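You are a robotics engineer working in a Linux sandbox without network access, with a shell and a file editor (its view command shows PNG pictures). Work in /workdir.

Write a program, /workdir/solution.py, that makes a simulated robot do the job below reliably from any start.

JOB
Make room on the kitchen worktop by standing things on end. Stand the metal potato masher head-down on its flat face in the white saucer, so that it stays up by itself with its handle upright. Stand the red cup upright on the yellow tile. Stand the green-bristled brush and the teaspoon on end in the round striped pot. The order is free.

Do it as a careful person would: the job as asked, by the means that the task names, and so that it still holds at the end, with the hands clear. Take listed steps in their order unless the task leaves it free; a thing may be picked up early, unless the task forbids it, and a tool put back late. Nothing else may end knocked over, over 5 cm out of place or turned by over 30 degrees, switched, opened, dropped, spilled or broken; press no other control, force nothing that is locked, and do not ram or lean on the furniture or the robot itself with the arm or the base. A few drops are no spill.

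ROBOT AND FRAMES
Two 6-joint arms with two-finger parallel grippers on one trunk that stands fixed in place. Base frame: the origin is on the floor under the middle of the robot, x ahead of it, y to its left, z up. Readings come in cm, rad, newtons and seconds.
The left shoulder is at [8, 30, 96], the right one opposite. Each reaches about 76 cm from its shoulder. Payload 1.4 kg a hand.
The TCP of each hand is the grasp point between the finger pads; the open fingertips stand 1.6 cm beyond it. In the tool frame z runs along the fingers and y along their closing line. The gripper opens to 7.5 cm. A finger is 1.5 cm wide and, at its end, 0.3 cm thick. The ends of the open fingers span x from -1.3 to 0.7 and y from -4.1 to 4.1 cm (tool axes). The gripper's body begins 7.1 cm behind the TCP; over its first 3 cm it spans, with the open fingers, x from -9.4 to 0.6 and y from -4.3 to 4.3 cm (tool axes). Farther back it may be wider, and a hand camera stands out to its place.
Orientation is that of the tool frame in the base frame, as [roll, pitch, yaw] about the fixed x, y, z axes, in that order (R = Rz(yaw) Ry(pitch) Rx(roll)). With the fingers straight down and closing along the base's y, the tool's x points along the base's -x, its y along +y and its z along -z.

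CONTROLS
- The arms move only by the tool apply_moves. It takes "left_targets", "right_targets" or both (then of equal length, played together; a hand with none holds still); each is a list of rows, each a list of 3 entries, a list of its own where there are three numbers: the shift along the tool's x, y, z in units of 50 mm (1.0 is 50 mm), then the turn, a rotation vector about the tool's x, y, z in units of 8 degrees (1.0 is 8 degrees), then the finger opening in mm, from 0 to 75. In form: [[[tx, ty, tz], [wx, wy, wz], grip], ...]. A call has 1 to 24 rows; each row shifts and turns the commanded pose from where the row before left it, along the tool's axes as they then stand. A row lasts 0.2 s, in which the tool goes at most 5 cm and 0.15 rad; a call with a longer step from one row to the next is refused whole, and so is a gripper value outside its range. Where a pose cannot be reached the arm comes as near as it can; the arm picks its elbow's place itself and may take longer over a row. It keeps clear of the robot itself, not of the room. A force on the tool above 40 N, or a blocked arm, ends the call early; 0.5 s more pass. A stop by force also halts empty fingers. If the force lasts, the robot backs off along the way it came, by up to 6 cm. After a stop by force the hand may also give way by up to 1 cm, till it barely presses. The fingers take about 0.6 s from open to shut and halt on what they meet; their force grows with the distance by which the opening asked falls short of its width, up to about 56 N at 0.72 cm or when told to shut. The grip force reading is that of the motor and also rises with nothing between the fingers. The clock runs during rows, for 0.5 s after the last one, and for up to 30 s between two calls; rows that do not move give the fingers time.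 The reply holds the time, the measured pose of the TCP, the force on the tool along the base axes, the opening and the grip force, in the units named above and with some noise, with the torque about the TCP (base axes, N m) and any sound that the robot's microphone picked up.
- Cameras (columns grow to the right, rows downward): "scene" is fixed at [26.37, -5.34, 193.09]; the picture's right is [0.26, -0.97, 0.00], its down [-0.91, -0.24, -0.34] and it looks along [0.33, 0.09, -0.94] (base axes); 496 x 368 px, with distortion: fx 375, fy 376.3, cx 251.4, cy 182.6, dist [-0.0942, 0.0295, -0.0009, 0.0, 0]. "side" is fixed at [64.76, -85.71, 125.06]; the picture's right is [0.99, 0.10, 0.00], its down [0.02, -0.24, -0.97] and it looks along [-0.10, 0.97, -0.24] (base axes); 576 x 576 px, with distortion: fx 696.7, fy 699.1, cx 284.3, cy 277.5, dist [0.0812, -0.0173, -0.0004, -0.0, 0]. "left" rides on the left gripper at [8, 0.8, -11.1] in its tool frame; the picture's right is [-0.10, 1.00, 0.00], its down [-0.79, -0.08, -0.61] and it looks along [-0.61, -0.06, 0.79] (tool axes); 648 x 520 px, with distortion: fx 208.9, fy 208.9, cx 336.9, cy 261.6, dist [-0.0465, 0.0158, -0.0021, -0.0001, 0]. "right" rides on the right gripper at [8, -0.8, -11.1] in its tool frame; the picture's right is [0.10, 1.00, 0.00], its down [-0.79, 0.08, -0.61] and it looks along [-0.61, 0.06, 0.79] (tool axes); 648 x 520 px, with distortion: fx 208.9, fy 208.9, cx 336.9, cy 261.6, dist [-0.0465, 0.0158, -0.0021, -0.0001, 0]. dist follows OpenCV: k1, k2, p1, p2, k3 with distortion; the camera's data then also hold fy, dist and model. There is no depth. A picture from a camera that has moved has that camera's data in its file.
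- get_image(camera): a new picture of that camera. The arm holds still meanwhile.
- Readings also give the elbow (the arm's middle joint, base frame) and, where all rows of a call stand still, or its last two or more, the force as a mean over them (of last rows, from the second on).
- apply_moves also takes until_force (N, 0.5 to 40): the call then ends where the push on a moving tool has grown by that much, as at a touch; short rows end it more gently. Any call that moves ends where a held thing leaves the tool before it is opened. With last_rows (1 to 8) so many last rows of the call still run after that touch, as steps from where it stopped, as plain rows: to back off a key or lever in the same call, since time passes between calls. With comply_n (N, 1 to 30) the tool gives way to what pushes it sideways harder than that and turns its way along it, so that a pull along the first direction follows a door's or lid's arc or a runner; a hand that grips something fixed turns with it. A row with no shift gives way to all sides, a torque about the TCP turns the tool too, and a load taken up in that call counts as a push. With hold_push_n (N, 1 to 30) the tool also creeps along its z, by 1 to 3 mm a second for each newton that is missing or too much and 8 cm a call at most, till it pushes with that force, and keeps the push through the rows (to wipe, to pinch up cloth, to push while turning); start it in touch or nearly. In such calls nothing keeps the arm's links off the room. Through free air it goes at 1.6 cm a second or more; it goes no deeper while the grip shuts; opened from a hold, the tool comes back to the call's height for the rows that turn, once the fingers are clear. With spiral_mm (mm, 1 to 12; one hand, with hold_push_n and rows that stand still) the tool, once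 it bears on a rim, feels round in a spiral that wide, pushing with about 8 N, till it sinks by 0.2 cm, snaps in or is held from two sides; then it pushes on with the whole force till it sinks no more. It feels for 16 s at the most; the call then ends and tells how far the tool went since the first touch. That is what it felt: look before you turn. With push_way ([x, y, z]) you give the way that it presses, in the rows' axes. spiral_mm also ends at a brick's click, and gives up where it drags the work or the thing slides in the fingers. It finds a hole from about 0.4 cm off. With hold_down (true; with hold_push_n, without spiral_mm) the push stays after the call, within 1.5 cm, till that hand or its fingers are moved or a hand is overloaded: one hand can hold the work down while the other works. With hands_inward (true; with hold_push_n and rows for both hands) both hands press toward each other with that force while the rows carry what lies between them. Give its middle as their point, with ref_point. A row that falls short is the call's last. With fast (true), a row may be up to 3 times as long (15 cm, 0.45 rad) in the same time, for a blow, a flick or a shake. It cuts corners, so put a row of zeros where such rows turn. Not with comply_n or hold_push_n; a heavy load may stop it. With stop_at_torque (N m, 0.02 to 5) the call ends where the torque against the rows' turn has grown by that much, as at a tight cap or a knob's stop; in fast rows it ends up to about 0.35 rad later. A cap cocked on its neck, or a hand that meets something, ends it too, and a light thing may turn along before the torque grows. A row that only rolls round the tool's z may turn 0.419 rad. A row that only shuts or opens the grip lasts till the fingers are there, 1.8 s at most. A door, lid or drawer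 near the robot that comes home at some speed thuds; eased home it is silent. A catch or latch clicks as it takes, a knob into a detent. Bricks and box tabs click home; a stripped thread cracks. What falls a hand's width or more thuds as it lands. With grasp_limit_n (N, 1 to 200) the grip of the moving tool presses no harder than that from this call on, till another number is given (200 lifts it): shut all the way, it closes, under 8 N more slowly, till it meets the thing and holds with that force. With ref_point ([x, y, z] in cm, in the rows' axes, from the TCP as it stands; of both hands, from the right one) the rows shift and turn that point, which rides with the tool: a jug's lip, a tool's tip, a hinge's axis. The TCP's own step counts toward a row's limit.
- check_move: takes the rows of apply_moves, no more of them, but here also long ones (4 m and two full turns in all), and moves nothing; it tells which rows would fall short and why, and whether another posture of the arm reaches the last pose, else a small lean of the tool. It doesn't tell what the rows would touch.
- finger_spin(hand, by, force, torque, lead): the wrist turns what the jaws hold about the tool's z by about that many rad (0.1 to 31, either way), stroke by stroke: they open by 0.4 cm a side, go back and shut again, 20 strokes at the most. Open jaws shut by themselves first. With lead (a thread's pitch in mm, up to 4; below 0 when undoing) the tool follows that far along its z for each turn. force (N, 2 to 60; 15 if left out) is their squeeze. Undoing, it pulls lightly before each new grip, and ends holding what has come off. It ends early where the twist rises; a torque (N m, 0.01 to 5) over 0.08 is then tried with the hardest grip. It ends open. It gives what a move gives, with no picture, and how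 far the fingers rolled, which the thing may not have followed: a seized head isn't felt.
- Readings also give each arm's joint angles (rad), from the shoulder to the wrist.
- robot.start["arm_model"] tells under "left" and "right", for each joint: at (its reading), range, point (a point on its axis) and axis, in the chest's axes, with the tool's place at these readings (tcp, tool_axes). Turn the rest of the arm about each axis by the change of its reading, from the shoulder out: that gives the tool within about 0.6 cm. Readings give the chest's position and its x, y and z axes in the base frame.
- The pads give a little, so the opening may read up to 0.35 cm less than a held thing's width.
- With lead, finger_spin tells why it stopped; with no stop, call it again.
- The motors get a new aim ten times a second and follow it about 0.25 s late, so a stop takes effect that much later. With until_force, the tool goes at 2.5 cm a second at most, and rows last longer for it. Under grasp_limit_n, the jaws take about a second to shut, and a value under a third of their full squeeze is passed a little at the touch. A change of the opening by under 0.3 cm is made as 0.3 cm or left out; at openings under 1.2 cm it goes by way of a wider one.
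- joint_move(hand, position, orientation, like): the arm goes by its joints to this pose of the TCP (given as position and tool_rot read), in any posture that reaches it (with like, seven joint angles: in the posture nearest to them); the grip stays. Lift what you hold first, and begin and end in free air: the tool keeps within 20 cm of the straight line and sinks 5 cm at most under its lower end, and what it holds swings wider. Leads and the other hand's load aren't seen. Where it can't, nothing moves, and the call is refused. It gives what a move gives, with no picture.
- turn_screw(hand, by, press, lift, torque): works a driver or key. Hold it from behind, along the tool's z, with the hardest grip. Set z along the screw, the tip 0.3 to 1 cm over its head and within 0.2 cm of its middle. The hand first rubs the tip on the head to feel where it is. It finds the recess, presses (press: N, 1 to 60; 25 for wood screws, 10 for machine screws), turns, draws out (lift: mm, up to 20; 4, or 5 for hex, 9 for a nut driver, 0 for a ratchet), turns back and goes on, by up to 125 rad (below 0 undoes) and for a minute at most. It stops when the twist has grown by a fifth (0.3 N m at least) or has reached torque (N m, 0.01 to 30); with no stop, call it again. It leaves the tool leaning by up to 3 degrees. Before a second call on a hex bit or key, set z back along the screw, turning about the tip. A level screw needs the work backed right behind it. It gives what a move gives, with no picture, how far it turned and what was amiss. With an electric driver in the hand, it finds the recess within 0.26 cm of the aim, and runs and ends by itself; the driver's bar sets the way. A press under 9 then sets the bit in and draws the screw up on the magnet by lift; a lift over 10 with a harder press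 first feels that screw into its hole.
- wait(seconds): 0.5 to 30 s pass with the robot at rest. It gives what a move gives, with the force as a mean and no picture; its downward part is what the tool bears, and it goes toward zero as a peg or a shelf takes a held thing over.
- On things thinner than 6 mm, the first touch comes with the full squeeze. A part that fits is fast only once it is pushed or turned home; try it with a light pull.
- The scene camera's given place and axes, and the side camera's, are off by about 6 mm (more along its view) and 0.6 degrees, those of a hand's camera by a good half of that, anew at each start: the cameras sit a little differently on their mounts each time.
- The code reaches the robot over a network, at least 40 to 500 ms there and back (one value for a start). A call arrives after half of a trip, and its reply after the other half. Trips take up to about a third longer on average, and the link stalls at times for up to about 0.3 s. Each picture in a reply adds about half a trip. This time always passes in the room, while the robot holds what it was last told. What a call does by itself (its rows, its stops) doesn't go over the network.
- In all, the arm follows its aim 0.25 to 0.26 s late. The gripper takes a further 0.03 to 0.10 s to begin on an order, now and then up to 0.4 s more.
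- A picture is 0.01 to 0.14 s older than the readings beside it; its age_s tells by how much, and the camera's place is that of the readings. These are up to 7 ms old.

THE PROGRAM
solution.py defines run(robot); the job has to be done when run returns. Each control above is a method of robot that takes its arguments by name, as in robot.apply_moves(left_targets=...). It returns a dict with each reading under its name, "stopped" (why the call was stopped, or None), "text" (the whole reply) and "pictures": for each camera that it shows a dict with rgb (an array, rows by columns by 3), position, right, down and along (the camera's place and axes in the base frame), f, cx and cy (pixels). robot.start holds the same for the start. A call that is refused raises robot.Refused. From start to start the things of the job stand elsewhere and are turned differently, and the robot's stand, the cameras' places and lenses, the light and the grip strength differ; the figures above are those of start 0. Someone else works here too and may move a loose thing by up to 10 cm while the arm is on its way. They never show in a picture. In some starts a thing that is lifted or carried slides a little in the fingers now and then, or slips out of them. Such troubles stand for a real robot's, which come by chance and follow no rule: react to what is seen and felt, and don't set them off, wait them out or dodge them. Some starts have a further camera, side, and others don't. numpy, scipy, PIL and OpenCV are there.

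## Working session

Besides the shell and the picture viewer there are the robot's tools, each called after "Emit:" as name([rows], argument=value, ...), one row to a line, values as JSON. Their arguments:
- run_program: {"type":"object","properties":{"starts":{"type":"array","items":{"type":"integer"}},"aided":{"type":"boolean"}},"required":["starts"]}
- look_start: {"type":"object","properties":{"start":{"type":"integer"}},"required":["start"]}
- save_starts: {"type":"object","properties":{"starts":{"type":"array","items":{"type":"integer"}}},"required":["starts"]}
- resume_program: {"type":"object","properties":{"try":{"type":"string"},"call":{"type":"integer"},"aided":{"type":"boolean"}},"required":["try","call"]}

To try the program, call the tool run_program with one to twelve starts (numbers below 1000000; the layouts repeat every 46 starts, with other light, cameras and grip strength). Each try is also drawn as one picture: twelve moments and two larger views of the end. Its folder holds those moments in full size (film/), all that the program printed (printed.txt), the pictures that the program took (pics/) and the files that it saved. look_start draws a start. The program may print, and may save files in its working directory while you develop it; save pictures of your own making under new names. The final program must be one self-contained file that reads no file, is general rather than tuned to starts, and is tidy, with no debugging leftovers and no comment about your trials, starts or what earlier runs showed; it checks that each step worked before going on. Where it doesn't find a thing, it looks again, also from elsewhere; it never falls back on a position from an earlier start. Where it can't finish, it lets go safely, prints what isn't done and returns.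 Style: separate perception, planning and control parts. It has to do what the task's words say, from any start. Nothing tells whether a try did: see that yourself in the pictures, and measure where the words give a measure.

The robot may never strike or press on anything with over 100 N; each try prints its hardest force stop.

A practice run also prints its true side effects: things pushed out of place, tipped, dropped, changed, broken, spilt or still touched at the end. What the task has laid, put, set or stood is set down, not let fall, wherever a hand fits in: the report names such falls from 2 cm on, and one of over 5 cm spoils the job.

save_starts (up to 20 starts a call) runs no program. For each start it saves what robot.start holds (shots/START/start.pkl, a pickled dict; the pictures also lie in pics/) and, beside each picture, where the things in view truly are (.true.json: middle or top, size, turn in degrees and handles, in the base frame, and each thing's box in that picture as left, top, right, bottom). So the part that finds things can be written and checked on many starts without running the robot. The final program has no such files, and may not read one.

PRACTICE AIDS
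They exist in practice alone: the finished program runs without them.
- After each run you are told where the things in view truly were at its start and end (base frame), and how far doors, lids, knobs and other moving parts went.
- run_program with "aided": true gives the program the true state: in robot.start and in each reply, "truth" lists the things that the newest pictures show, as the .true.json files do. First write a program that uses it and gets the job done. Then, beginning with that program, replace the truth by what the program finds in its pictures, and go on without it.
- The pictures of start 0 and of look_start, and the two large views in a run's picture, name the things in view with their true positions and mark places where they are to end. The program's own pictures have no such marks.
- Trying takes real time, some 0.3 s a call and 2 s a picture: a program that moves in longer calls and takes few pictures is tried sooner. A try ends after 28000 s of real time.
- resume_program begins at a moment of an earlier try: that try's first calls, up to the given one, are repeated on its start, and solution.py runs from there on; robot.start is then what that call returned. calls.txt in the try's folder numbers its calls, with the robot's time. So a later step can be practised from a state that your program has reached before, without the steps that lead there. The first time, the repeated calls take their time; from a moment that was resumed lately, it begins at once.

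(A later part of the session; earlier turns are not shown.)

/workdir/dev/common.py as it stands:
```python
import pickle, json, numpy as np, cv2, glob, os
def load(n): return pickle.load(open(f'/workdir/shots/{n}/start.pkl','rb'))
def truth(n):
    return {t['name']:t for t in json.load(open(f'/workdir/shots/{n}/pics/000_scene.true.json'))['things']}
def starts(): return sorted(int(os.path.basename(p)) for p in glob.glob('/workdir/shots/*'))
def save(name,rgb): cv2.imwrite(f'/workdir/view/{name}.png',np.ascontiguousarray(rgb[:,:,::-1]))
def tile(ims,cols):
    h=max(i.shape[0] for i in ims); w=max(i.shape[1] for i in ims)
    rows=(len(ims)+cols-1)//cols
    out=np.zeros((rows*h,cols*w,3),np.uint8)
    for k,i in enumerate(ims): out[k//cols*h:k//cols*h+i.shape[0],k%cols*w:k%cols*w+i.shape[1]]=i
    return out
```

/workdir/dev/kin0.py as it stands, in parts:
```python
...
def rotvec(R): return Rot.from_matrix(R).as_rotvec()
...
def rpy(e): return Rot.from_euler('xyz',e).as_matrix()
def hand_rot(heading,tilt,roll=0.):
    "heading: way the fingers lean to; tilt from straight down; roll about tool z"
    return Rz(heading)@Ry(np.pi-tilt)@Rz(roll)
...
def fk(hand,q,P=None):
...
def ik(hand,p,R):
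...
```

```bash
cd /workdir; ls runs/004_start2 runs/004_start2/pics | head -30; head -45 runs/004_start2/printed.txt; head -8 runs/004_start2/calls.txt | cut -c1-300; cd dev; python3 -c "
from kin0 import *
import numpy as np
lo=np.array([-2.58,-1.53,0,.035,-1.535,.035,-2.059]);hi=np.array([3.01,2.059,0,3.05,1.535,3.106,2.059])
for tilt in (-20,0,15,30,45,60,75,90):
  print('tilt',tilt)
  for z in (92,96,100,105,110,115,120,130):
    ok=[]
    for r in np.arange(10,85,.5):
        q=ik('left',np.array([6+r,30,z]),hand_rot(0,np.radians(tilt)))
        if q is not None and (q>=lo).all() and (q<=hi).all(): ok.append(r)
    print('  z',z,(min(ok),max(ok)) if ok else None,end='')
  print()
" | sed 's/np.float64//g'
```

```text
runs/004_start2:
calls.txt
film
film.png
log.pkl
pics
printed.txt
solution.py

runs/004_start2/pics:
000_left.json
000_left.png
000_right.json
000_right.png
000_scene.json
000_scene.png
000_side.json
000_side.png
002_scene.json
002_scene.png
003_left.json
003_left.png
004_right.json
004_right.png
006_left.json
006_left.png
007_right.json
007_right.png
009_left.json
009_left.png
left err [ 0.35  0.03 -4.91] [-0.2  0.3  0.1] [-0.6, -0.4, -2.7] None 2.0 []
right err [ 0.25 -0.21 -4.89] [-0.2  0.5 -0.2] [1.9, 0.6, 0.6] None 2.0 []
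time: 2.0
left_position: [29.35, 30.03, 103.09]
left_tool_rot: [-3.138, -0.005, -3.14]
left_force: [-0.6, -0.4, -2.7]
left_wrist_torque: [-0.06, -0.06, -0.03]
left_grip_width: 7.49
left_grasp_force: 0.0
left_joint angles: [-0.003, 0.042, 0.0, 1.581, 1.524, 1.567, -0.002]
left_elbow: [9.1, 29.99, 122.41]
left hand out of reach, approached as far as the arm can: row 6 (row 6: joint 4 at its end (1 is at the shoulder); short by 1.8 cm and 0.0 rad)
right_position: [29.25, -30.21, 103.11]
right_tool_rot: [-3.138, -0.009, 3.138]
right_force: [1.9, 0.6, 0.6]
right_wrist_torque: [-0.07, 0.06, -0.05]
right_grip_width: 7.49
right_grasp_force: 0.0
right_joint angles: [-0.007, 0.042, 0.0, 1.581, 1.529, 1.574, -0.003]
right_elbow: [9.1, -30.0, 122.39]
right hand out of reach, approached as far as the arm can: row 6 (row 6: joint 4 at its end (1 is at the shoulder); short by 1.8 cm and 0.0 rad)
left joints allow a turn about the tool's z of: [1.571, -1.745]
right joints allow a turn about the tool's z of: [1.571, -1.571]
chest position: [-0.01, 0.0, 96.01]
chest axes: [[1.0, 0.0, 0.0], [0.0, 1.0, 0.0], [0.0, 0.0, 1.0]]
taken
[array([ 0.1 ,  0.6 ,  0.  ,  0.4 ,  2.14,  1.57, -0.25]), array([ 0.1 ,  0.6 ,  0.  ,  0.4 ,  2.14,  1.57, -0.25])]
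left err [-6.3   1.99 -8.52] [-0.4 -0.5 19.6] [-3.3, 0.7, -3.0] None 3.2 []
right err [-6.56 -2.03 -8.66] [ -0.2  -0.  -19.7] [-4.3, -0.1, -4.4] None 3.2 []
[None, None]
left err [-11.93   7.19  -8.72] [-0.4 -0.6 19. ] [-4.6, 1.8, -2.5] None 4.4 []
right err [-12.22  -7.4   -8.86] [ -0.1  -0.4 -19.1] [-4.0, -1.3, -3.2] None 4.4 []
[None, None]
left err [-11.84   7.75  -8.23] [-0.5 -1.1 19.1] [-0.4, -1.1, 1.5] None 5.8 []
right err [-12.07  -8.06  -8.41] [ -0.   -1.1 -19.1] [2.4, 1.5, 3.1] None 5.8 []
[None, None]
left err [-11.87   7.73  -6.38] [-0.5 -0.8 19.1] [-0.3, -0.3, -0.7] stopped in row 2 (left hand): the force on the tool passed its limit at 40 N (the readings are from after the stop); the commanded pose is now the measured one 7.2 []
right err [-12.18  -8.13  -7.52] [ -0.1  -0.7 -19. ] [-0.1, 0.4, -0.8] stopped in row 2 (left hand): the force on the tool passed its limit at 40 N (the readings are from after the stop); the commanded pose is now the measured one 7.2 []
[array([ 0.28,  0.79,  0.  ,  0.68,  1.67,  1.57, -1.12]), None]
left err [-11.82   7.95  -6.55] [-0.5 -0.6 19.6] [1.9, -0.6, 0.2] None 9.8 []
right err [-11.91  -8.3   -7.45] [ -0.   -0.8 -19.5] [5.5, 0.6, 2.7] None 9.8 []
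[None, None]
left err [-11.69   7.76  -6.54] [-0.4 -0.8 18.7] [6.2, 0.7, 2.0] None 14.2 []
right err [-11.85  -8.09  -7.46] [ -0.1  -1.  -18.8] [3.7, -0.4, -0.1] None 14.2 []
[None, None]
1 2.0 s apply_moves
2 2.1 s get_image
3 2.2 s get_image
4 2.3 s get_image
5 3.2 s apply_moves
6 3.2 s get_image
7 3.4 s get_image
8 4.4 s apply_moves
tilt -20
  z 92 ((10.0), (30.5))  z 96 ((10.0), (23.5))  z 100 None  z 105 None  z 110 None  z 115 None  z 120 None  z 130 None
tilt 0
  z 92 ((10.0), (44.0))  z 96 ((10.0), (40.5))  z 100 ((10.0), (35.0))  z 105 None  z 110 None  z 115 None  z 120 None  z 130 None
tilt 15
  z 92 ((10.0), (51.0))  z 96 ((10.0), (49.0))  z 100 ((10.0), (46.5))  z 105 ((12.0), (41.0))  z 110 None  z 115 None  z 120 None  z 130 None
tilt 30
  z 92 ((10.0), (58.0))  z 96 ((10.0), (56.0))  z 100 ((10.0), (54.0))  z 105 ((10.0), (50.5))  z 110 ((12.5), (45.5))  z 115 ((21.5), (36.5))  z 120 None  z 130 None
tilt 45
  z 92 ((10.0), (64.5))  z 96 ((10.0), (63.0))  z 100 ((10.0), (61.5))  z 105 ((10.0), (58.5))  z 110 ((10.0), (54.5))  z 115 ((10.5), (49.5))  z 120 ((17.0), (42.5))  z 130 None
tilt 60
  z 92 ((17.5), (70.5))  z 96 ((15.0), (69.5))  z 100 ((12.5), (68.0))  z 105 ((12.5), (65.5))  z 110 ((12.5), (62.5))  z 115 ((12.5), (58.5))  z 120 ((12.5), (53.0))  z 130 ((23.5), (33.5))
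tilt 75
  z 92 ((30.0), (75.0))  z 96 ((21.5), (74.5))  z 100 ((19.5), (73.5))  z 105 ((15.0), (71.5))  z 110 ((15.0), (69.5))  z 115 ((15.0), (66.0))  z 120 ((15.0), (62.5))  z 130 ((15.0), (50.0))
tilt 90
  z 92 ((42.5), (77.5))  z 96 ((33.5), (77.0))  z 100 ((24.0), (76.5))  z 105 ((22.0), (75.5))  z 110 ((18.5), (74.0))  z 115 ((17.0), (72.0))  z 120 ((17.0), (69.0))  z 130 ((17.0), (60.5))
```

```bash
cd /workdir/dev; cat > explore_base.py <<'E'
import pickle
LO=np.array([-2.58,-1.53,0,.05,-1.52,.05,-2.04]);HI=np.array([3.01,2.05,0,3.04,1.52,3.09,2.04])
d=np.radians
def Q(h,p,hd,t,r=0):
    q=ik(h,np.array(p,float),hand_rot(d(hd),d(t),d(r)))
    assert q is not None and (q>=LO).all() and (q<=HI).all(),(h,p,hd,t,r,q)
    return q
class X:
    def __init__(s,robot):
        s.robot=robot; s.log=[]; s.r=robot.start
        s.cmd={h:(np.array(s.r[h+'_position']),rpy(s.r[h+'_tool_rot'])) for h in('left','right')}
        s.grip={'left':75,'right':75}
    def go(s,T,speed=1.,**kw):
        q0={h:ik(h,*s.cmd[h]) for h in T}; n=1
        while True:
            P={h:[fk(h,q0[h]+(T[h]-q0[h])*i/n) for i in range(n+1)] for h in T}
            if all(np.linalg.norm(a[0]-b[0])<3*speed and np.linalg.norm(rotvec(a[1].T@b[1]))<.12*speed for h in T for a,b in zip(P[h],P[h][1:])): break
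            n+=1
        rows={h:[[list(a[1].T@(b[0]-a[0])/5),list(rotvec(a[1].T@b[1])/d(8)),s.grip[h]] for a,b in zip(P[h],P[h][1:])] for h in T}
        for h in T: s.cmd[h]=P[h][-1]
        for i in range(0,n,24):
            r=s.robot.apply_moves(**{h+'_targets':rows[h][i:i+24] for h in rows},**kw)
            if r['stopped']: break
        s.r=r
        for h in T:
            print(h,'err',(np.array(r[h+'_position'])-s.cmd[h][0]).round(2),np.degrees(rotvec(rpy(r[h+'_tool_rot'])@s.cmd[h][1].T)).round(1),r[h+'_force'],r['stopped'] or '',r['time'])
            if r['stopped']: s.cmd[h]=(np.array(r[h+'_position']),rpy(r[h+'_tool_rot']))
        return r
    def snap(s,*cams):
        for c in cams: s.log.append(s.robot.get_image(camera=c))
    def dump(s): pickle.dump((s.robot.start,s.log),open('log.pkl','wb'))
E
cat > explore1.py <<'E'
L=[((30,30,104),0,5),((38,27,108),-15,18),((48,22,109),-15,30),((48,22,102),-15,18),((46,22,98),-15,10),((48,22,100),-15,20,60),((48,22,100),-15,22,-60),((55,22,102),-10,35),((62,22,102),-10,48),((68,22,103),-10,62),((50,18,112),-35,42),((40,18,112),-60,35),((38,27,108),-15,18),((30,30,104),0,5)]
def run(robot):
    x=X(robot)
    x.snap('scene')
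    x.go({'left':Q('left',(29,30,100),0,0),'right':Q('right',(29,-30,100),0,0)})
    for a in L:
        b=((a[0][0],-a[0][1],a[0][2]+(2 if a[0][2]<103 else 0)),-a[1],a[2]+(5 if a[0][2]<103 else 0),-a[3] if len(a)>3 else 0)
        x.go({'left':Q('left',*a),'right':Q('right',*b)}); x.snap('left','right')
    x.snap('scene','side')
    x.dump()
E
cat kin0.py explore_base.py explore1.py > ../solution.py; cd ..; python3 -c "
from solution import *
for a in L:
    b=((a[0][0],-a[0][1],a[0][2]+(2 if a[0][2]<103 else 0)),-a[1],a[2]+(5 if a[0][2]<103 else 0),-a[3] if len(a)>3 else 0)
    try: Q('left',*a),Q('right',*b)
    except AssertionError as e: print(e)
"
```

```text
(no output)
```

Emit:
run_program(starts=[3,7,13], aided=true)

```text
start 3: the program ran to its end; ended at 44 s after 46 calls; force stops 0; side effects: none; picture: runs/005_start3/film.png
truly, at the start (base frame, cm): potato masher middle [62.0, 2.2, 104.5], turned 0.0 degrees; dishwasher tablet saucer middle [75.0, 23.0, 91.8], turned -90.0 degrees; coffee cup middle [56.1, -23.5, 94.0], turned -77.0 degrees; tile trivet middle [70.1, -15.4, 91.6], turned -102.0 degrees; pastry brush middle [47.7, 28.9, 91.6], turned -8.0 degrees; striped pot middle [47.8, -1.6, 96.9], turned -90.0 degrees; teaspoon middle [46.7, 15.5, 91.7], turned -116.0 degrees; dishwasher start button middle [38.0, -20.1, 77.1], slid to -0.0 (shut 0.0, open 0.2); oven temperature dial middle [34.5, 47.1, 80.6], turned to 0.0 degrees (shut 0.0, open 260.0); dishwasher power button middle [38.0, 13.9, 77.1], slid to -0.0 (shut 0.0, open 0.2); hob front left knob middle [50.3, 39.6, 93.0], turned to 0.0 degrees (shut 0.0, open 160.0); dishwasher program dial middle [37.1, 7.9, 77.7], turned to 0.0 degrees (shut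 0.0, open 240.0); hob back left knob middle [62.3, 39.6, 93.0], turned to 0.0 degrees (shut 0.0, open 160.0); hob back right knob middle [74.3, 39.6, 93.0], turned to 0.0 degrees (shut 0.0, open 160.0)
truly, at the end (base frame, cm): potato masher middle [62.0, 2.2, 104.5], turned 0.0 degrees; dishwasher tablet saucer middle [75.0, 23.0, 91.8], turned -90.0 degrees; coffee cup middle [61.3, -26.1, 94.0], turned -71.0 degrees; tile trivet middle [70.1, -15.4, 91.6], turned -102.0 degrees; pastry brush middle [47.7, 28.9, 91.6], turned -8.0 degrees; striped pot middle [47.8, -1.6, 96.9], turned -90.0 degrees; teaspoon middle [46.7, 15.5, 91.7], turned -116.0 degrees; hob front left knob middle [50.3, 39.6, 93.0], turned to 0.0 degrees (shut 0.0, open 160.0); oven temperature dial middle [34.5, 47.1, 80.6], turned to 0.0 degrees (shut 0.0, open 260.0); dishwasher start button middle [38.0, -20.1, 77.1], slid to -0.0 (shut 0.0, open 0.2); dishwasher power button middle [38.0, 13.9, 77.1], slid to -0.0 (shut 0.0, open 0.2); dishwasher program dial middle [37.1, 7.9, 77.7], turned to 0.0 degrees (shut 0.0, open 240.0); hob back left knob middle [62.3, 39.6, 93.0], turned to 0.0 degrees (shut 0.0, open 160.0)
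truly, parts that move: dishwasher start button slides from 0 (shut) to 2 (open) mm: -0 at the start, -0 to -0 on the way, -0 at the end; oven temperature dial turns from 0 (shut) to 260 (open) degrees: 0 at the start, 0 to 0 on the way, 0 at the end; dishwasher power button slides from 0 (shut) to 2 (open) mm: -0 at the start, -0 to -0 on the way, -0 at the end; hob front left knob turns from 0 (shut) to 160 (open) degrees: 0 at the start, 0 to 0 on the way, 0 at the end; dishwasher program dial turns from 0 (shut) to 240 (open) degrees: 0 at the start, 0 to 0 on the way, 0 at the end; hob back left knob turns from 0 (shut) to 160 (open) degrees: 0 at the start, 0 to 0 on the way, 0 at the end; hob back right knob turns from 0 (shut) to 160 (open) degrees: 0 at the start, 0 to 0 on the way, 0 at the end; boiler flap turns from 0 (shut) to 100 (open) degrees: -0 at the start, -0 to -0 on the way, -0 at the end
left err [-0.01  0.05 -0.38] [ 0.3  0.6 -0.4] [0.2, 0.3, -2.7]  2.2
right err [-0.1   0.1  -0.42] [0.3 0.6 0.3] [-1.9, -0.1, -3.5]  2.2
left err [ 0.03  0.   -0.39] [ 0.1  0.7 -0.3] [2.8, 0.3, 1.1]  3.4
right err [ 0.05  0.13 -0.37] [0.1 0.8 0.3] [2.3, 0.5, 0.1]  3.4
left err [-0.26  0.19 -0.06] [0.3 0.3 0.8] [-6.1, 1.8, -5.3]  5.9
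right err [-0.39 -0.22 -0.08] [-0.1  0.7 -0.7] [-6.9, -1.3, -5.1]  5.9
left err [-0.2   0.18  0.01] [ 0.3  0.3 -0.2] [3.5, 0.2, 3.5]  8.6
right err [-0.42 -0.14  0.1 ] [-0.   0.4  0.3] [-6.6, -1.7, -5.0]  8.6
left err [0.13 0.09 0.6 ] [-0.2 -1.1  0. ] [-6.8, 1.4, -2.6]  11.0
right err [-0.12 -0.12  0.51] [ 0.3 -0.5  0. ] [0.6, 0.3, 3.1]  11.0
left err [0.21 0.12 0.52] [-0.3 -0.8 -0.2] [3.3, 0.0, 3.1]  13.1
right err [ 0.08 -0.12  0.45] [ 0.2 -0.8  0.2] [4.1, -0.5, 3.0]  13.1
left err [ 0.03  0.02 -0.33] [-0.2  0.6  0.7] [-0.5, 1.1, -0.2]  16.6
right err [ 0.05 -0.11 -0.37] [ 0.2  0.9 -0.6] [0.7, -1.0, -0.5]  16.6
left err [ 0.04 -0.12 -0.36] [ 0.3  0.4 -0.4] [5.2, -0.7, 2.3]  22.1
right err [-0.07  0.09 -0.37] [-0.4  0.6  0.7] [-1.3, 0.7, -1.3]  22.1
left err [-0.28  0.06  0.11] [-0.5  0.2  0.5] [-6.6, 1.6, -3.5]  25.7
right err [-0.29 -0.19  0.02] [ 0.5  0.4 -0.4] [-9.7, -1.9, -5.1]  25.7
left err [-0.4  -0.21  0.16] [-0.1  0.5  0.2] [-10.7, 1.5, -3.9]  28.1
right err [-0.3   0.24  0.25] [0.  0.1 0. ] [-7.9, 0.2, -2.2]  28.1
left err [-0.18 -0.25  1.02] [-0.1 -0.8 -0. ] [1.5, -0.1, 2.3]  30.5
right err [-0.3   0.2   0.31] [ 0.2  0.  -0.2] [-9.0, -1.1, -2.2]  30.5
left err [ 0.3   0.32 -0.71] [0.1 0.6 0.7] [-2.4, 0.4, -4.8]  33.8
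right err [ 0.27 -0.24 -0.58] [-0.1  0.6 -0.6] [-7.2, -1.4, -6.8]  33.8
left err [ 0.3   0.2  -0.21] [ 0.2 -0.1  0.8] [-0.6, 1.2, -1.6]  36.3
right err [ 0.37 -0.2  -0.22] [-0.1 -0.3 -0.7] [5.4, 0.0, 4.4]  36.3
left err [ 0.2  -0.24 -0.11] [ 0.1 -0.1 -0.9] [6.7, -1.0, 4.9]  39.6
right err [ 0.16  0.21 -0.14] [-0.   0.   0.6] [-1.7, -1.2, -2.3]  39.6
left err [ 0.17 -0.23 -0.16] [-0.2  0.  -0.6] [5.6, -1.1, 3.5]  42.1
right err [ 0.27  0.01 -0.08] [ 0.5 -0.4  0.7] [5.5, 1.2, 3.2]  42.1

start 7: the program ran to its end; ended at 44 s after 46 calls; force stops 0; side effects: none; picture: runs/005_start7/film.png
truly, at the start (base frame, cm): potato masher middle [62.0, -2.8, 104.5], turned 0.0 degrees; dishwasher tablet saucer middle [75.0, 18.0, 91.8], turned -90.0 degrees; coffee cup middle [49.1, -20.7, 94.0], turned -116.0 degrees; tile trivet middle [66.5, -15.3, 91.6], turned 43.0 degrees; pastry brush middle [59.4, 12.4, 91.6], turned -70.0 degrees; striped pot middle [47.8, -6.6, 96.9], turned -90.0 degrees; teaspoon middle [45.6, 6.6, 91.7], turned -146.0 degrees; dishwasher start button middle [38.0, -25.1, 77.1], slid to -0.0 (shut 0.0, open 0.2); oven temperature dial middle [34.5, 42.1, 80.6], turned to 0.0 degrees (shut 0.0, open 260.0); hob front left knob middle [50.3, 34.6, 93.0], turned to 0.0 degrees (shut 0.0, open 160.0); dishwasher power button middle [38.0, 8.9, 77.1], slid to -0.0 (shut 0.0, open 0.2); dishwasher program dial middle [37.1, 2.9, 77.7], turned to 0.0 degrees (shut 0.0, open 240.0); hob back left knob middle [62.3, 34.6, 93.0], turned to 0.0 degrees (shut 0.0, open 160.0); hob back right knob middle [74.3, 34.6, 93.0], turned to 0.0 degrees (shut 0.0, open 160.0)
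truly, at the end (base frame, cm): potato masher middle [62.0, -2.8, 104.5], turned 0.0 degrees; dishwasher tablet saucer middle [75.0, 18.0, 91.8], turned -90.0 degrees; coffee cup middle [49.1, -20.7, 94.0], turned -116.0 degrees; tile trivet middle [66.5, -15.3, 91.6], turned 43.0 degrees; pastry brush middle [59.4, 12.4, 91.6], turned -70.0 degrees; striped pot middle [47.8, -6.6, 96.9], turned -90.0 degrees; teaspoon middle [45.6, 6.6, 91.7], turned -146.0 degrees; hob front left knob middle [50.3, 34.6, 93.0], turned to 0.0 degrees (shut 0.0, open 160.0); oven temperature dial middle [34.5, 42.1, 80.6], turned to 0.0 degrees (shut 0.0, open 260.0); dishwasher start button middle [38.0, -25.1, 77.1], slid to -0.0 (shut 0.0, open 0.2); hob back left knob middle [62.3, 34.6, 93.0], turned to 0.0 degrees (shut 0.0, open 160.0); dishwasher power button middle [38.0, 8.9, 77.1], slid to -0.0 (shut 0.0, open 0.2); dishwasher program dial middle [37.1, 2.9, 77.7], turned to 0.0 degrees (shut 0.0, open 240.0)
truly, parts that move: dishwasher start button slides from 0 (shut) to 2 (open) mm: -0 at the start, -0 to -0 on the way, -0 at the end; oven temperature dial turns from 0 (shut) to 260 (open) degrees: 0 at the start, 0 to 0 on the way, 0 at the end; hob front left knob turns from 0 (shut) to 160 (open) degrees: 0 at the start, 0 to 0 on the way, 0 at the end; dishwasher power button slides from 0 (shut) to 2 (open) mm: -0 at the start, -0 to -0 on the way, -0 at the end; dishwasher program dial turns from 0 (shut) to 240 (open) degrees: 0 at the start, 0 to 0 on the way, 0 at the end; hob back left knob turns from 0 (shut) to 160 (open) degrees: 0 at the start, 0 to 0 on the way, 0 at the end; hob back right knob turns from 0 (shut) to 160 (open) degrees: 0 at the start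, 0 to 0 on the way, 0 at the end; boiler flap turns from 0 (shut) to 100 (open) degrees: -0 at the start, -0 to -0 on the way, -0 at the end
left err [-0.06  0.08 -0.37] [ 0.2  0.5 -0.1] [-0.2, -0.2, -1.7]  2.2
right err [-0.03 -0.13 -0.4 ] [-0.1  0.7  0. ] [-1.2, -0.1, -3.4]  2.2
left err [ 0.07 -0.02 -0.39] [ 0.3  0.6 -0.1] [-2.1, 0.8, -3.4]  3.5
right err [-0.   -0.06 -0.32] [-0.1  0.8 -0. ] [-4.2, -1.3, -4.0]  3.5
left err [-0.3   0.11 -0.08] [0.3 0.2 0.4] [-6.6, 0.9, -5.9]  6.0
right err [-0.33 -0.18 -0.01] [-0.1  0.6 -0.7] [1.1, -0.8, 1.2]  6.0
left err [-0.3   0.17  0.03] [0.1 0.5 0.1] [-9.7, 2.5, -7.7]  8.5
right err [-0.44 -0.09 -0.03] [0.1 0.5 0. ] [-7.8, -2.7, -5.9]  8.5
left err [0.06 0.02 0.52] [-0.3 -0.6 -0. ] [2.8, 0.1, 3.0]  11.0
right err [-0.11 -0.02  0.35] [ 0.4 -0.3 -0. ] [-4.9, -2.8, -2.2]  11.0
left err [0.13 0.06 0.47] [-0.5 -0.6 -0.2] [6.7, -1.8, 3.8]  13.2
right err [ 0.19 -0.14  0.64] [ 0.4 -1.   0.1] [5.1, 1.3, 4.0]  13.2
left err [ 0.04 -0.02 -0.35] [-0.   0.8  0.4] [3.1, -0.4, -0.5]  16.8
right err [ 0.11  0.01 -0.36] [ 0.4  0.8 -0.6] [-3.3, -1.1, -2.8]  16.8
left err [-0.03 -0.07 -0.33] [ 0.6  0.5 -0.5] [5.0, -0.5, 1.9]  22.2
right err [ 0.03  0.06 -0.39] [-0.5  0.5  0.1] [0.6, 0.2, -0.8]  22.2
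left err [-0.38  0.06  0.21] [-0.5  0.5  0.3] [-3.9, 0.6, -1.3]  25.8
right err [-0.37 -0.15  0.02] [ 0.4  0.6 -0.3] [-6.1, -1.1, -3.4]  25.8
left err [-0.44 -0.17  0.08] [-0.1  0.5  0.2] [-6.3, 1.5, -1.6]  28.1
right err [-0.27  0.05  0.48] [ 0.1  0.  -0.3] [-8.2, -0.7, -2.1]  28.1
left err [-0.23 -0.05  0.77] [-0.1 -0.4  0.1] [-7.7, 1.4, -1.5]  30.5
right err [-0.41  0.11 -0.04] [-0.1  0.7 -0.1] [-8.8, 0.0, -3.0]  30.5
left err [ 0.34  0.04 -0.52] [0.2 0.4 0.8] [-5.5, 1.7, -5.7]  33.8
right err [ 0.4  -0.25 -0.62] [-0.3  0.3 -0.7] [6.0, 0.2, 3.8]  33.8
left err [ 0.39  0.13 -0.08] [ 0.2 -0.4  0.8] [3.8, 0.2, 3.9]  36.4
right err [ 0.4  -0.15 -0.08] [-0.2 -0.2 -0.7] [-0.7, 0.5, -0.4]  36.4
left err [ 0.08 -0.2  -0.1 ] [-0.1  0.  -0.7] [6.5, -0.1, 4.7]  39.8
right err [ 0.36  0.2  -0.14] [0.3 0.  0.5] [5.2, 0.1, 2.8]  39.8
left err [ 0.3  -0.23  0.03] [-0.4 -0.2 -0.5] [4.0, -1.3, 3.5]  42.3
right err [ 0.39  0.18 -0.01] [ 0.2 -0.4  0.6] [6.5, 0.9, 3.9]  42.3

start 13: the program ran to its end; ended at 38 s after 46 calls; force stops 0; side effects: none; picture: runs/005_start13/film.png
truly, at the start (base frame, cm): potato masher middle [62.0, 2.2, 104.5], turned 0.0 degrees; dishwasher tablet saucer middle [75.0, 23.0, 91.8], turned -90.0 degrees; coffee cup middle [44.3, -21.7, 94.0], turned 21.0 degrees; tile trivet middle [63.6, -9.7, 91.6], turned -36.0 degrees; pastry brush middle [55.8, 20.8, 91.6], turned -115.0 degrees; striped pot middle [47.8, -1.6, 96.9], turned -90.0 degrees; teaspoon middle [44.5, 23.2, 91.7], turned -87.0 degrees; oven temperature dial middle [34.5, 47.1, 80.6], turned to 0.0 degrees (shut 0.0, open 260.0); dishwasher power button middle [38.0, 13.9, 77.1], slid to -0.0 (shut 0.0, open 0.2); hob front left knob middle [50.3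, 39.6, 93.0], turned to 0.0 degrees (shut 0.0, open 160.0); dishwasher start button middle [38.0, -20.1, 77.1], slid to -0.0 (shut 0.0, open 0.2); dishwasher program dial middle [37.1, 7.9, 77.7], turned to 0.0 degrees (shut 0.0, open 240.0); hob back left knob middle [62.3, 39.6, 93.0], turned to 0.0 degrees (shut 0.0, open 160.0); kettle switch middle [28.2, -80.6, 94.8], turned to 0.0 degrees (shut 0.0, open 14.0); kettle middle [18.7, -77.8, 102.4], turned 60.0 degrees; kettle base middle [17.1, -80.6, 92.1], turned 60.0 degrees
truly, at the end (base frame, cm): potato masher middle [62.0, 2.2, 104.5], turned 0.0 degrees; dishwasher tablet saucer middle [75.0, 23.0, 91.8], turned -90.0 degrees; coffee cup middle [44.3, -21.7, 94.0], turned 21.0 degrees; tile trivet middle [63.6, -9.7, 91.6], turned -36.0 degrees; pastry brush middle [55.8, 20.8, 91.6], turned -115.0 degrees; striped pot middle [47.8, -1.6, 96.9], turned -90.0 degrees; teaspoon middle [44.5, 23.2, 91.7], turned -87.0 degrees; hob front left knob middle [50.3, 39.6, 93.0], turned to 0.0 degrees (shut 0.0, open 160.0); oven temperature dial middle [34.5, 47.1, 80.6], turned to 0.0 degrees (shut 0.0, open 260.0); dishwasher start button middle [38.0, -20.1, 77.1], slid to -0.0 (shut 0.0, open 0.2); dishwasher power button middle [38.0, 13.9, 77.1], slid to -0.0 (shut 0.0, open 0.2); dishwasher program dial middle [37.1, 7.9, 77.7], turned to 0.0 degrees (shut 0.0, open 240.0); hob back left knob middle [62.3, 39.6, 93.0], turned to 0.0 degrees (shut 0.0, open 160.0)
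truly, parts that move: oven temperature dial turns from 0 (shut) to 260 (open) degrees: 0 at the start, 0 to 0 on the way, 0 at the end; dishwasher power button slides from 0 (shut) to 2 (open) mm: -0 at the start, -0 to -0 on the way, -0 at the end; hob front left knob turns from 0 (shut) to 160 (open) degrees: 0 at the start, 0 to 0 on the way, 0 at the end; dishwasher start button slides from 0 (shut) to 2 (open) mm: -0 at the start, -0 to -0 on the way, -0 at the end; dishwasher program dial turns from 0 (shut) to 240 (open) degrees: 0 at the start, 0 to 0 on the way, 0 at the end; hob back left knob turns from 0 (shut) to 160 (open) degrees: 0 at the start, 0 to 0 on the way, 0 at the end; kettle switch turns from 0 (shut) to 14 (open) degrees: 0 at the start, 0 to 0 on the way, 0 at the end; hob back right knob turns from 0 (shut) to 160 (open) degrees: 0 at the start, 0 to 0 on the way, 0 at the end
left err [-0.   -0.05 -0.36] [-0.3  0.8 -0.2] [-0.6, 0.7, -2.0]  2.1
right err [-0.04  0.03 -0.34] [ 0.1  0.7 -0. ] [-0.4, -1.2, -2.9]  2.1
left err [ 0.05 -0.06 -0.34] [-0.2  0.7 -0.1] [-0.1, -0.6, -1.4]  3.3
right err [-0.02  0.02 -0.24] [-0.   0.5  0.1] [4.3, -1.7, 1.3]  3.3
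left err [-0.22  0.18 -0.02] [0.3 0.2 0.5] [-0.9, -0.2, -0.6]  5.5
right err [-0.41 -0.21  0.05] [-0.5  0.3 -0.5] [-1.4, 0.5, -1.0]  5.5
left err [-0.26  0.09  0.13] [-0.1  0.1 -0.2] [-9.5, 1.1, -7.2]  7.7
right err [-0.31 -0.22  0.  ] [-0.1  0.5  0.3] [-8.5, -2.6, -7.2]  7.7
left err [ 0.05 -0.    0.4 ] [-0.2 -0.6  0. ] [-8.3, 1.7, -4.3]  9.6
right err [-0.06 -0.07  0.5 ] [ 0.2 -0.5  0.1] [-0.5, -0.5, 1.9]  9.6
left err [ 0.06 -0.04  0.29] [-0.4 -0.5 -0.3] [-2.9, 1.3, -1.6]  11.3
right err [0.13 0.01 0.57] [ 0.5 -0.8 -0. ] [5.2, 0.9, 3.4]  11.3
left err [ 0.08  0.07 -0.44] [-0.   0.8  0.6] [6.0, -1.9, 2.2]  14.4
right err [ 0.06 -0.07 -0.38] [ 0.2  0.8 -0.4] [8.0, 1.8, 3.2]  14.4
left err [ 0.07 -0.08 -0.33] [ 0.4  0.4 -0.3] [7.1, -1.5, 3.1]  19.4
right err [-0.04  0.05 -0.3 ] [-0.5  0.3  0.3] [2.6, 0.8, 1.3]  19.4
left err [-0.15  0.03  0.26] [-0.3 -0.1  0.5] [3.9, -0.8, 3.8]  22.5
right err [-0.31 -0.11  0.06] [ 0.4  0.4 -0.3] [0.1, -0.5, -1.0]  22.5
left err [-0.37 -0.13  0.11] [0.1 0.3 0.5] [-7.3, 0.5, -3.0]  24.4
right err [-0.28  0.14  0.6 ] [ 0.  -0.4 -0.2] [-6.2, -0.1, -2.2]  24.4
left err [-0.27 -0.2   0.62] [-0.  -0.1  0.1] [2.6, -1.0, 2.0]  26.3
right err [-0.47  0.11  0.08] [-0.1  0.5 -0.3] [-9.0, -0.5, -3.0]  26.3
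left err [ 0.25  0.14 -0.75] [0.4 0.7 0.8] [-1.1, -0.1, -4.5]  29.2
right err [ 0.29 -0.12 -0.65] [-0.2  0.7 -0.6] [2.5, -0.3, -2.1]  29.2
left err [ 0.26  0.1  -0.24] [0.2 0.2 0.6] [3.1, 0.2, 2.2]  31.7
right err [ 0.01 -0.19 -0.19] [-0.3  0.1 -0.5] [1.2, 1.6, 0.6]  31.7
left err [ 0.21 -0.22 -0.12] [-0.1  0.1 -0.4] [3.5, -1.1, 3.3]  34.6
right err [ 0.18  0.15 -0.07] [ 0.4 -0.1  0.7] [5.3, 0.1, 3.1]  34.6
left err [ 0.19 -0.2  -0.07] [-0.1  0.  -0.5] [0.2, -2.1, 2.1]  36.8
right err [ 0.27  0.15 -0.02] [ 0.4 -0.3  0.2] [3.2, 0.9, 2.0]  36.8
```

```bash
cd /workdir/dev; python3 -c "
from common import *
st,log=pickle.load(open('../runs/005_start3/log.pkl','rb'))
ims=[list(r['pictures'].values())[0]['rgb'] for r in log]
print(log[3].keys()); print(log[3]['truth'] if 'truth' in log[3] else None)
save('z',tile([ims[i] for i in (3,5,7,9,11,13,19,21,23)],3))
save('z2',tile([ims[i] for i in (4,6,8,18,20,22)],3))
" | cut -c1-700
```

```text
dict_keys(['stopped', 'text', 'taken', 'truth', 'pictures'])
[{'name': 'potato masher', 'centre': [62.0, 2.2, 104.5], 'size': [6.6, 3.5, 27.0], 'yaw': 0.0, 'tilt': 0, 'foot_top_z': [91.0, 118.0]}, {'name': 'dishwasher tablet saucer', 'centre': [75.0, 23.0, 91.8], 'size': [13.0, 13.0, 1.6], 'yaw': -90.0, 'tilt': 0, 'foot_top_z': [91.0, 92.6]}, {'name': 'coffee cup', 'centre': [56.1, -23.5, 94.0], 'size': [10.3, 6.4, 6.0], 'yaw': -77.0, 'tilt': 0, 'foot_top_z': [91.0, 97.0], 'handles': [[57.1, -27.8, 94.4]]}, {'name': 'tile trivet', 'centre': [70.1, -15.4, 91.6], 'size': [10.5, 10.5, 1.2], 'yaw': -102.0, 'tilt': 0, 'foot_top_z': [91.0, 92.2]}, {'name': 'pastry brush', 'centre': [47.7, 28.9, 91.6], 'size': [20.6, 3.6, 1.1], 'yaw': -8.0, 'tilt': 0, 'foot_
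```

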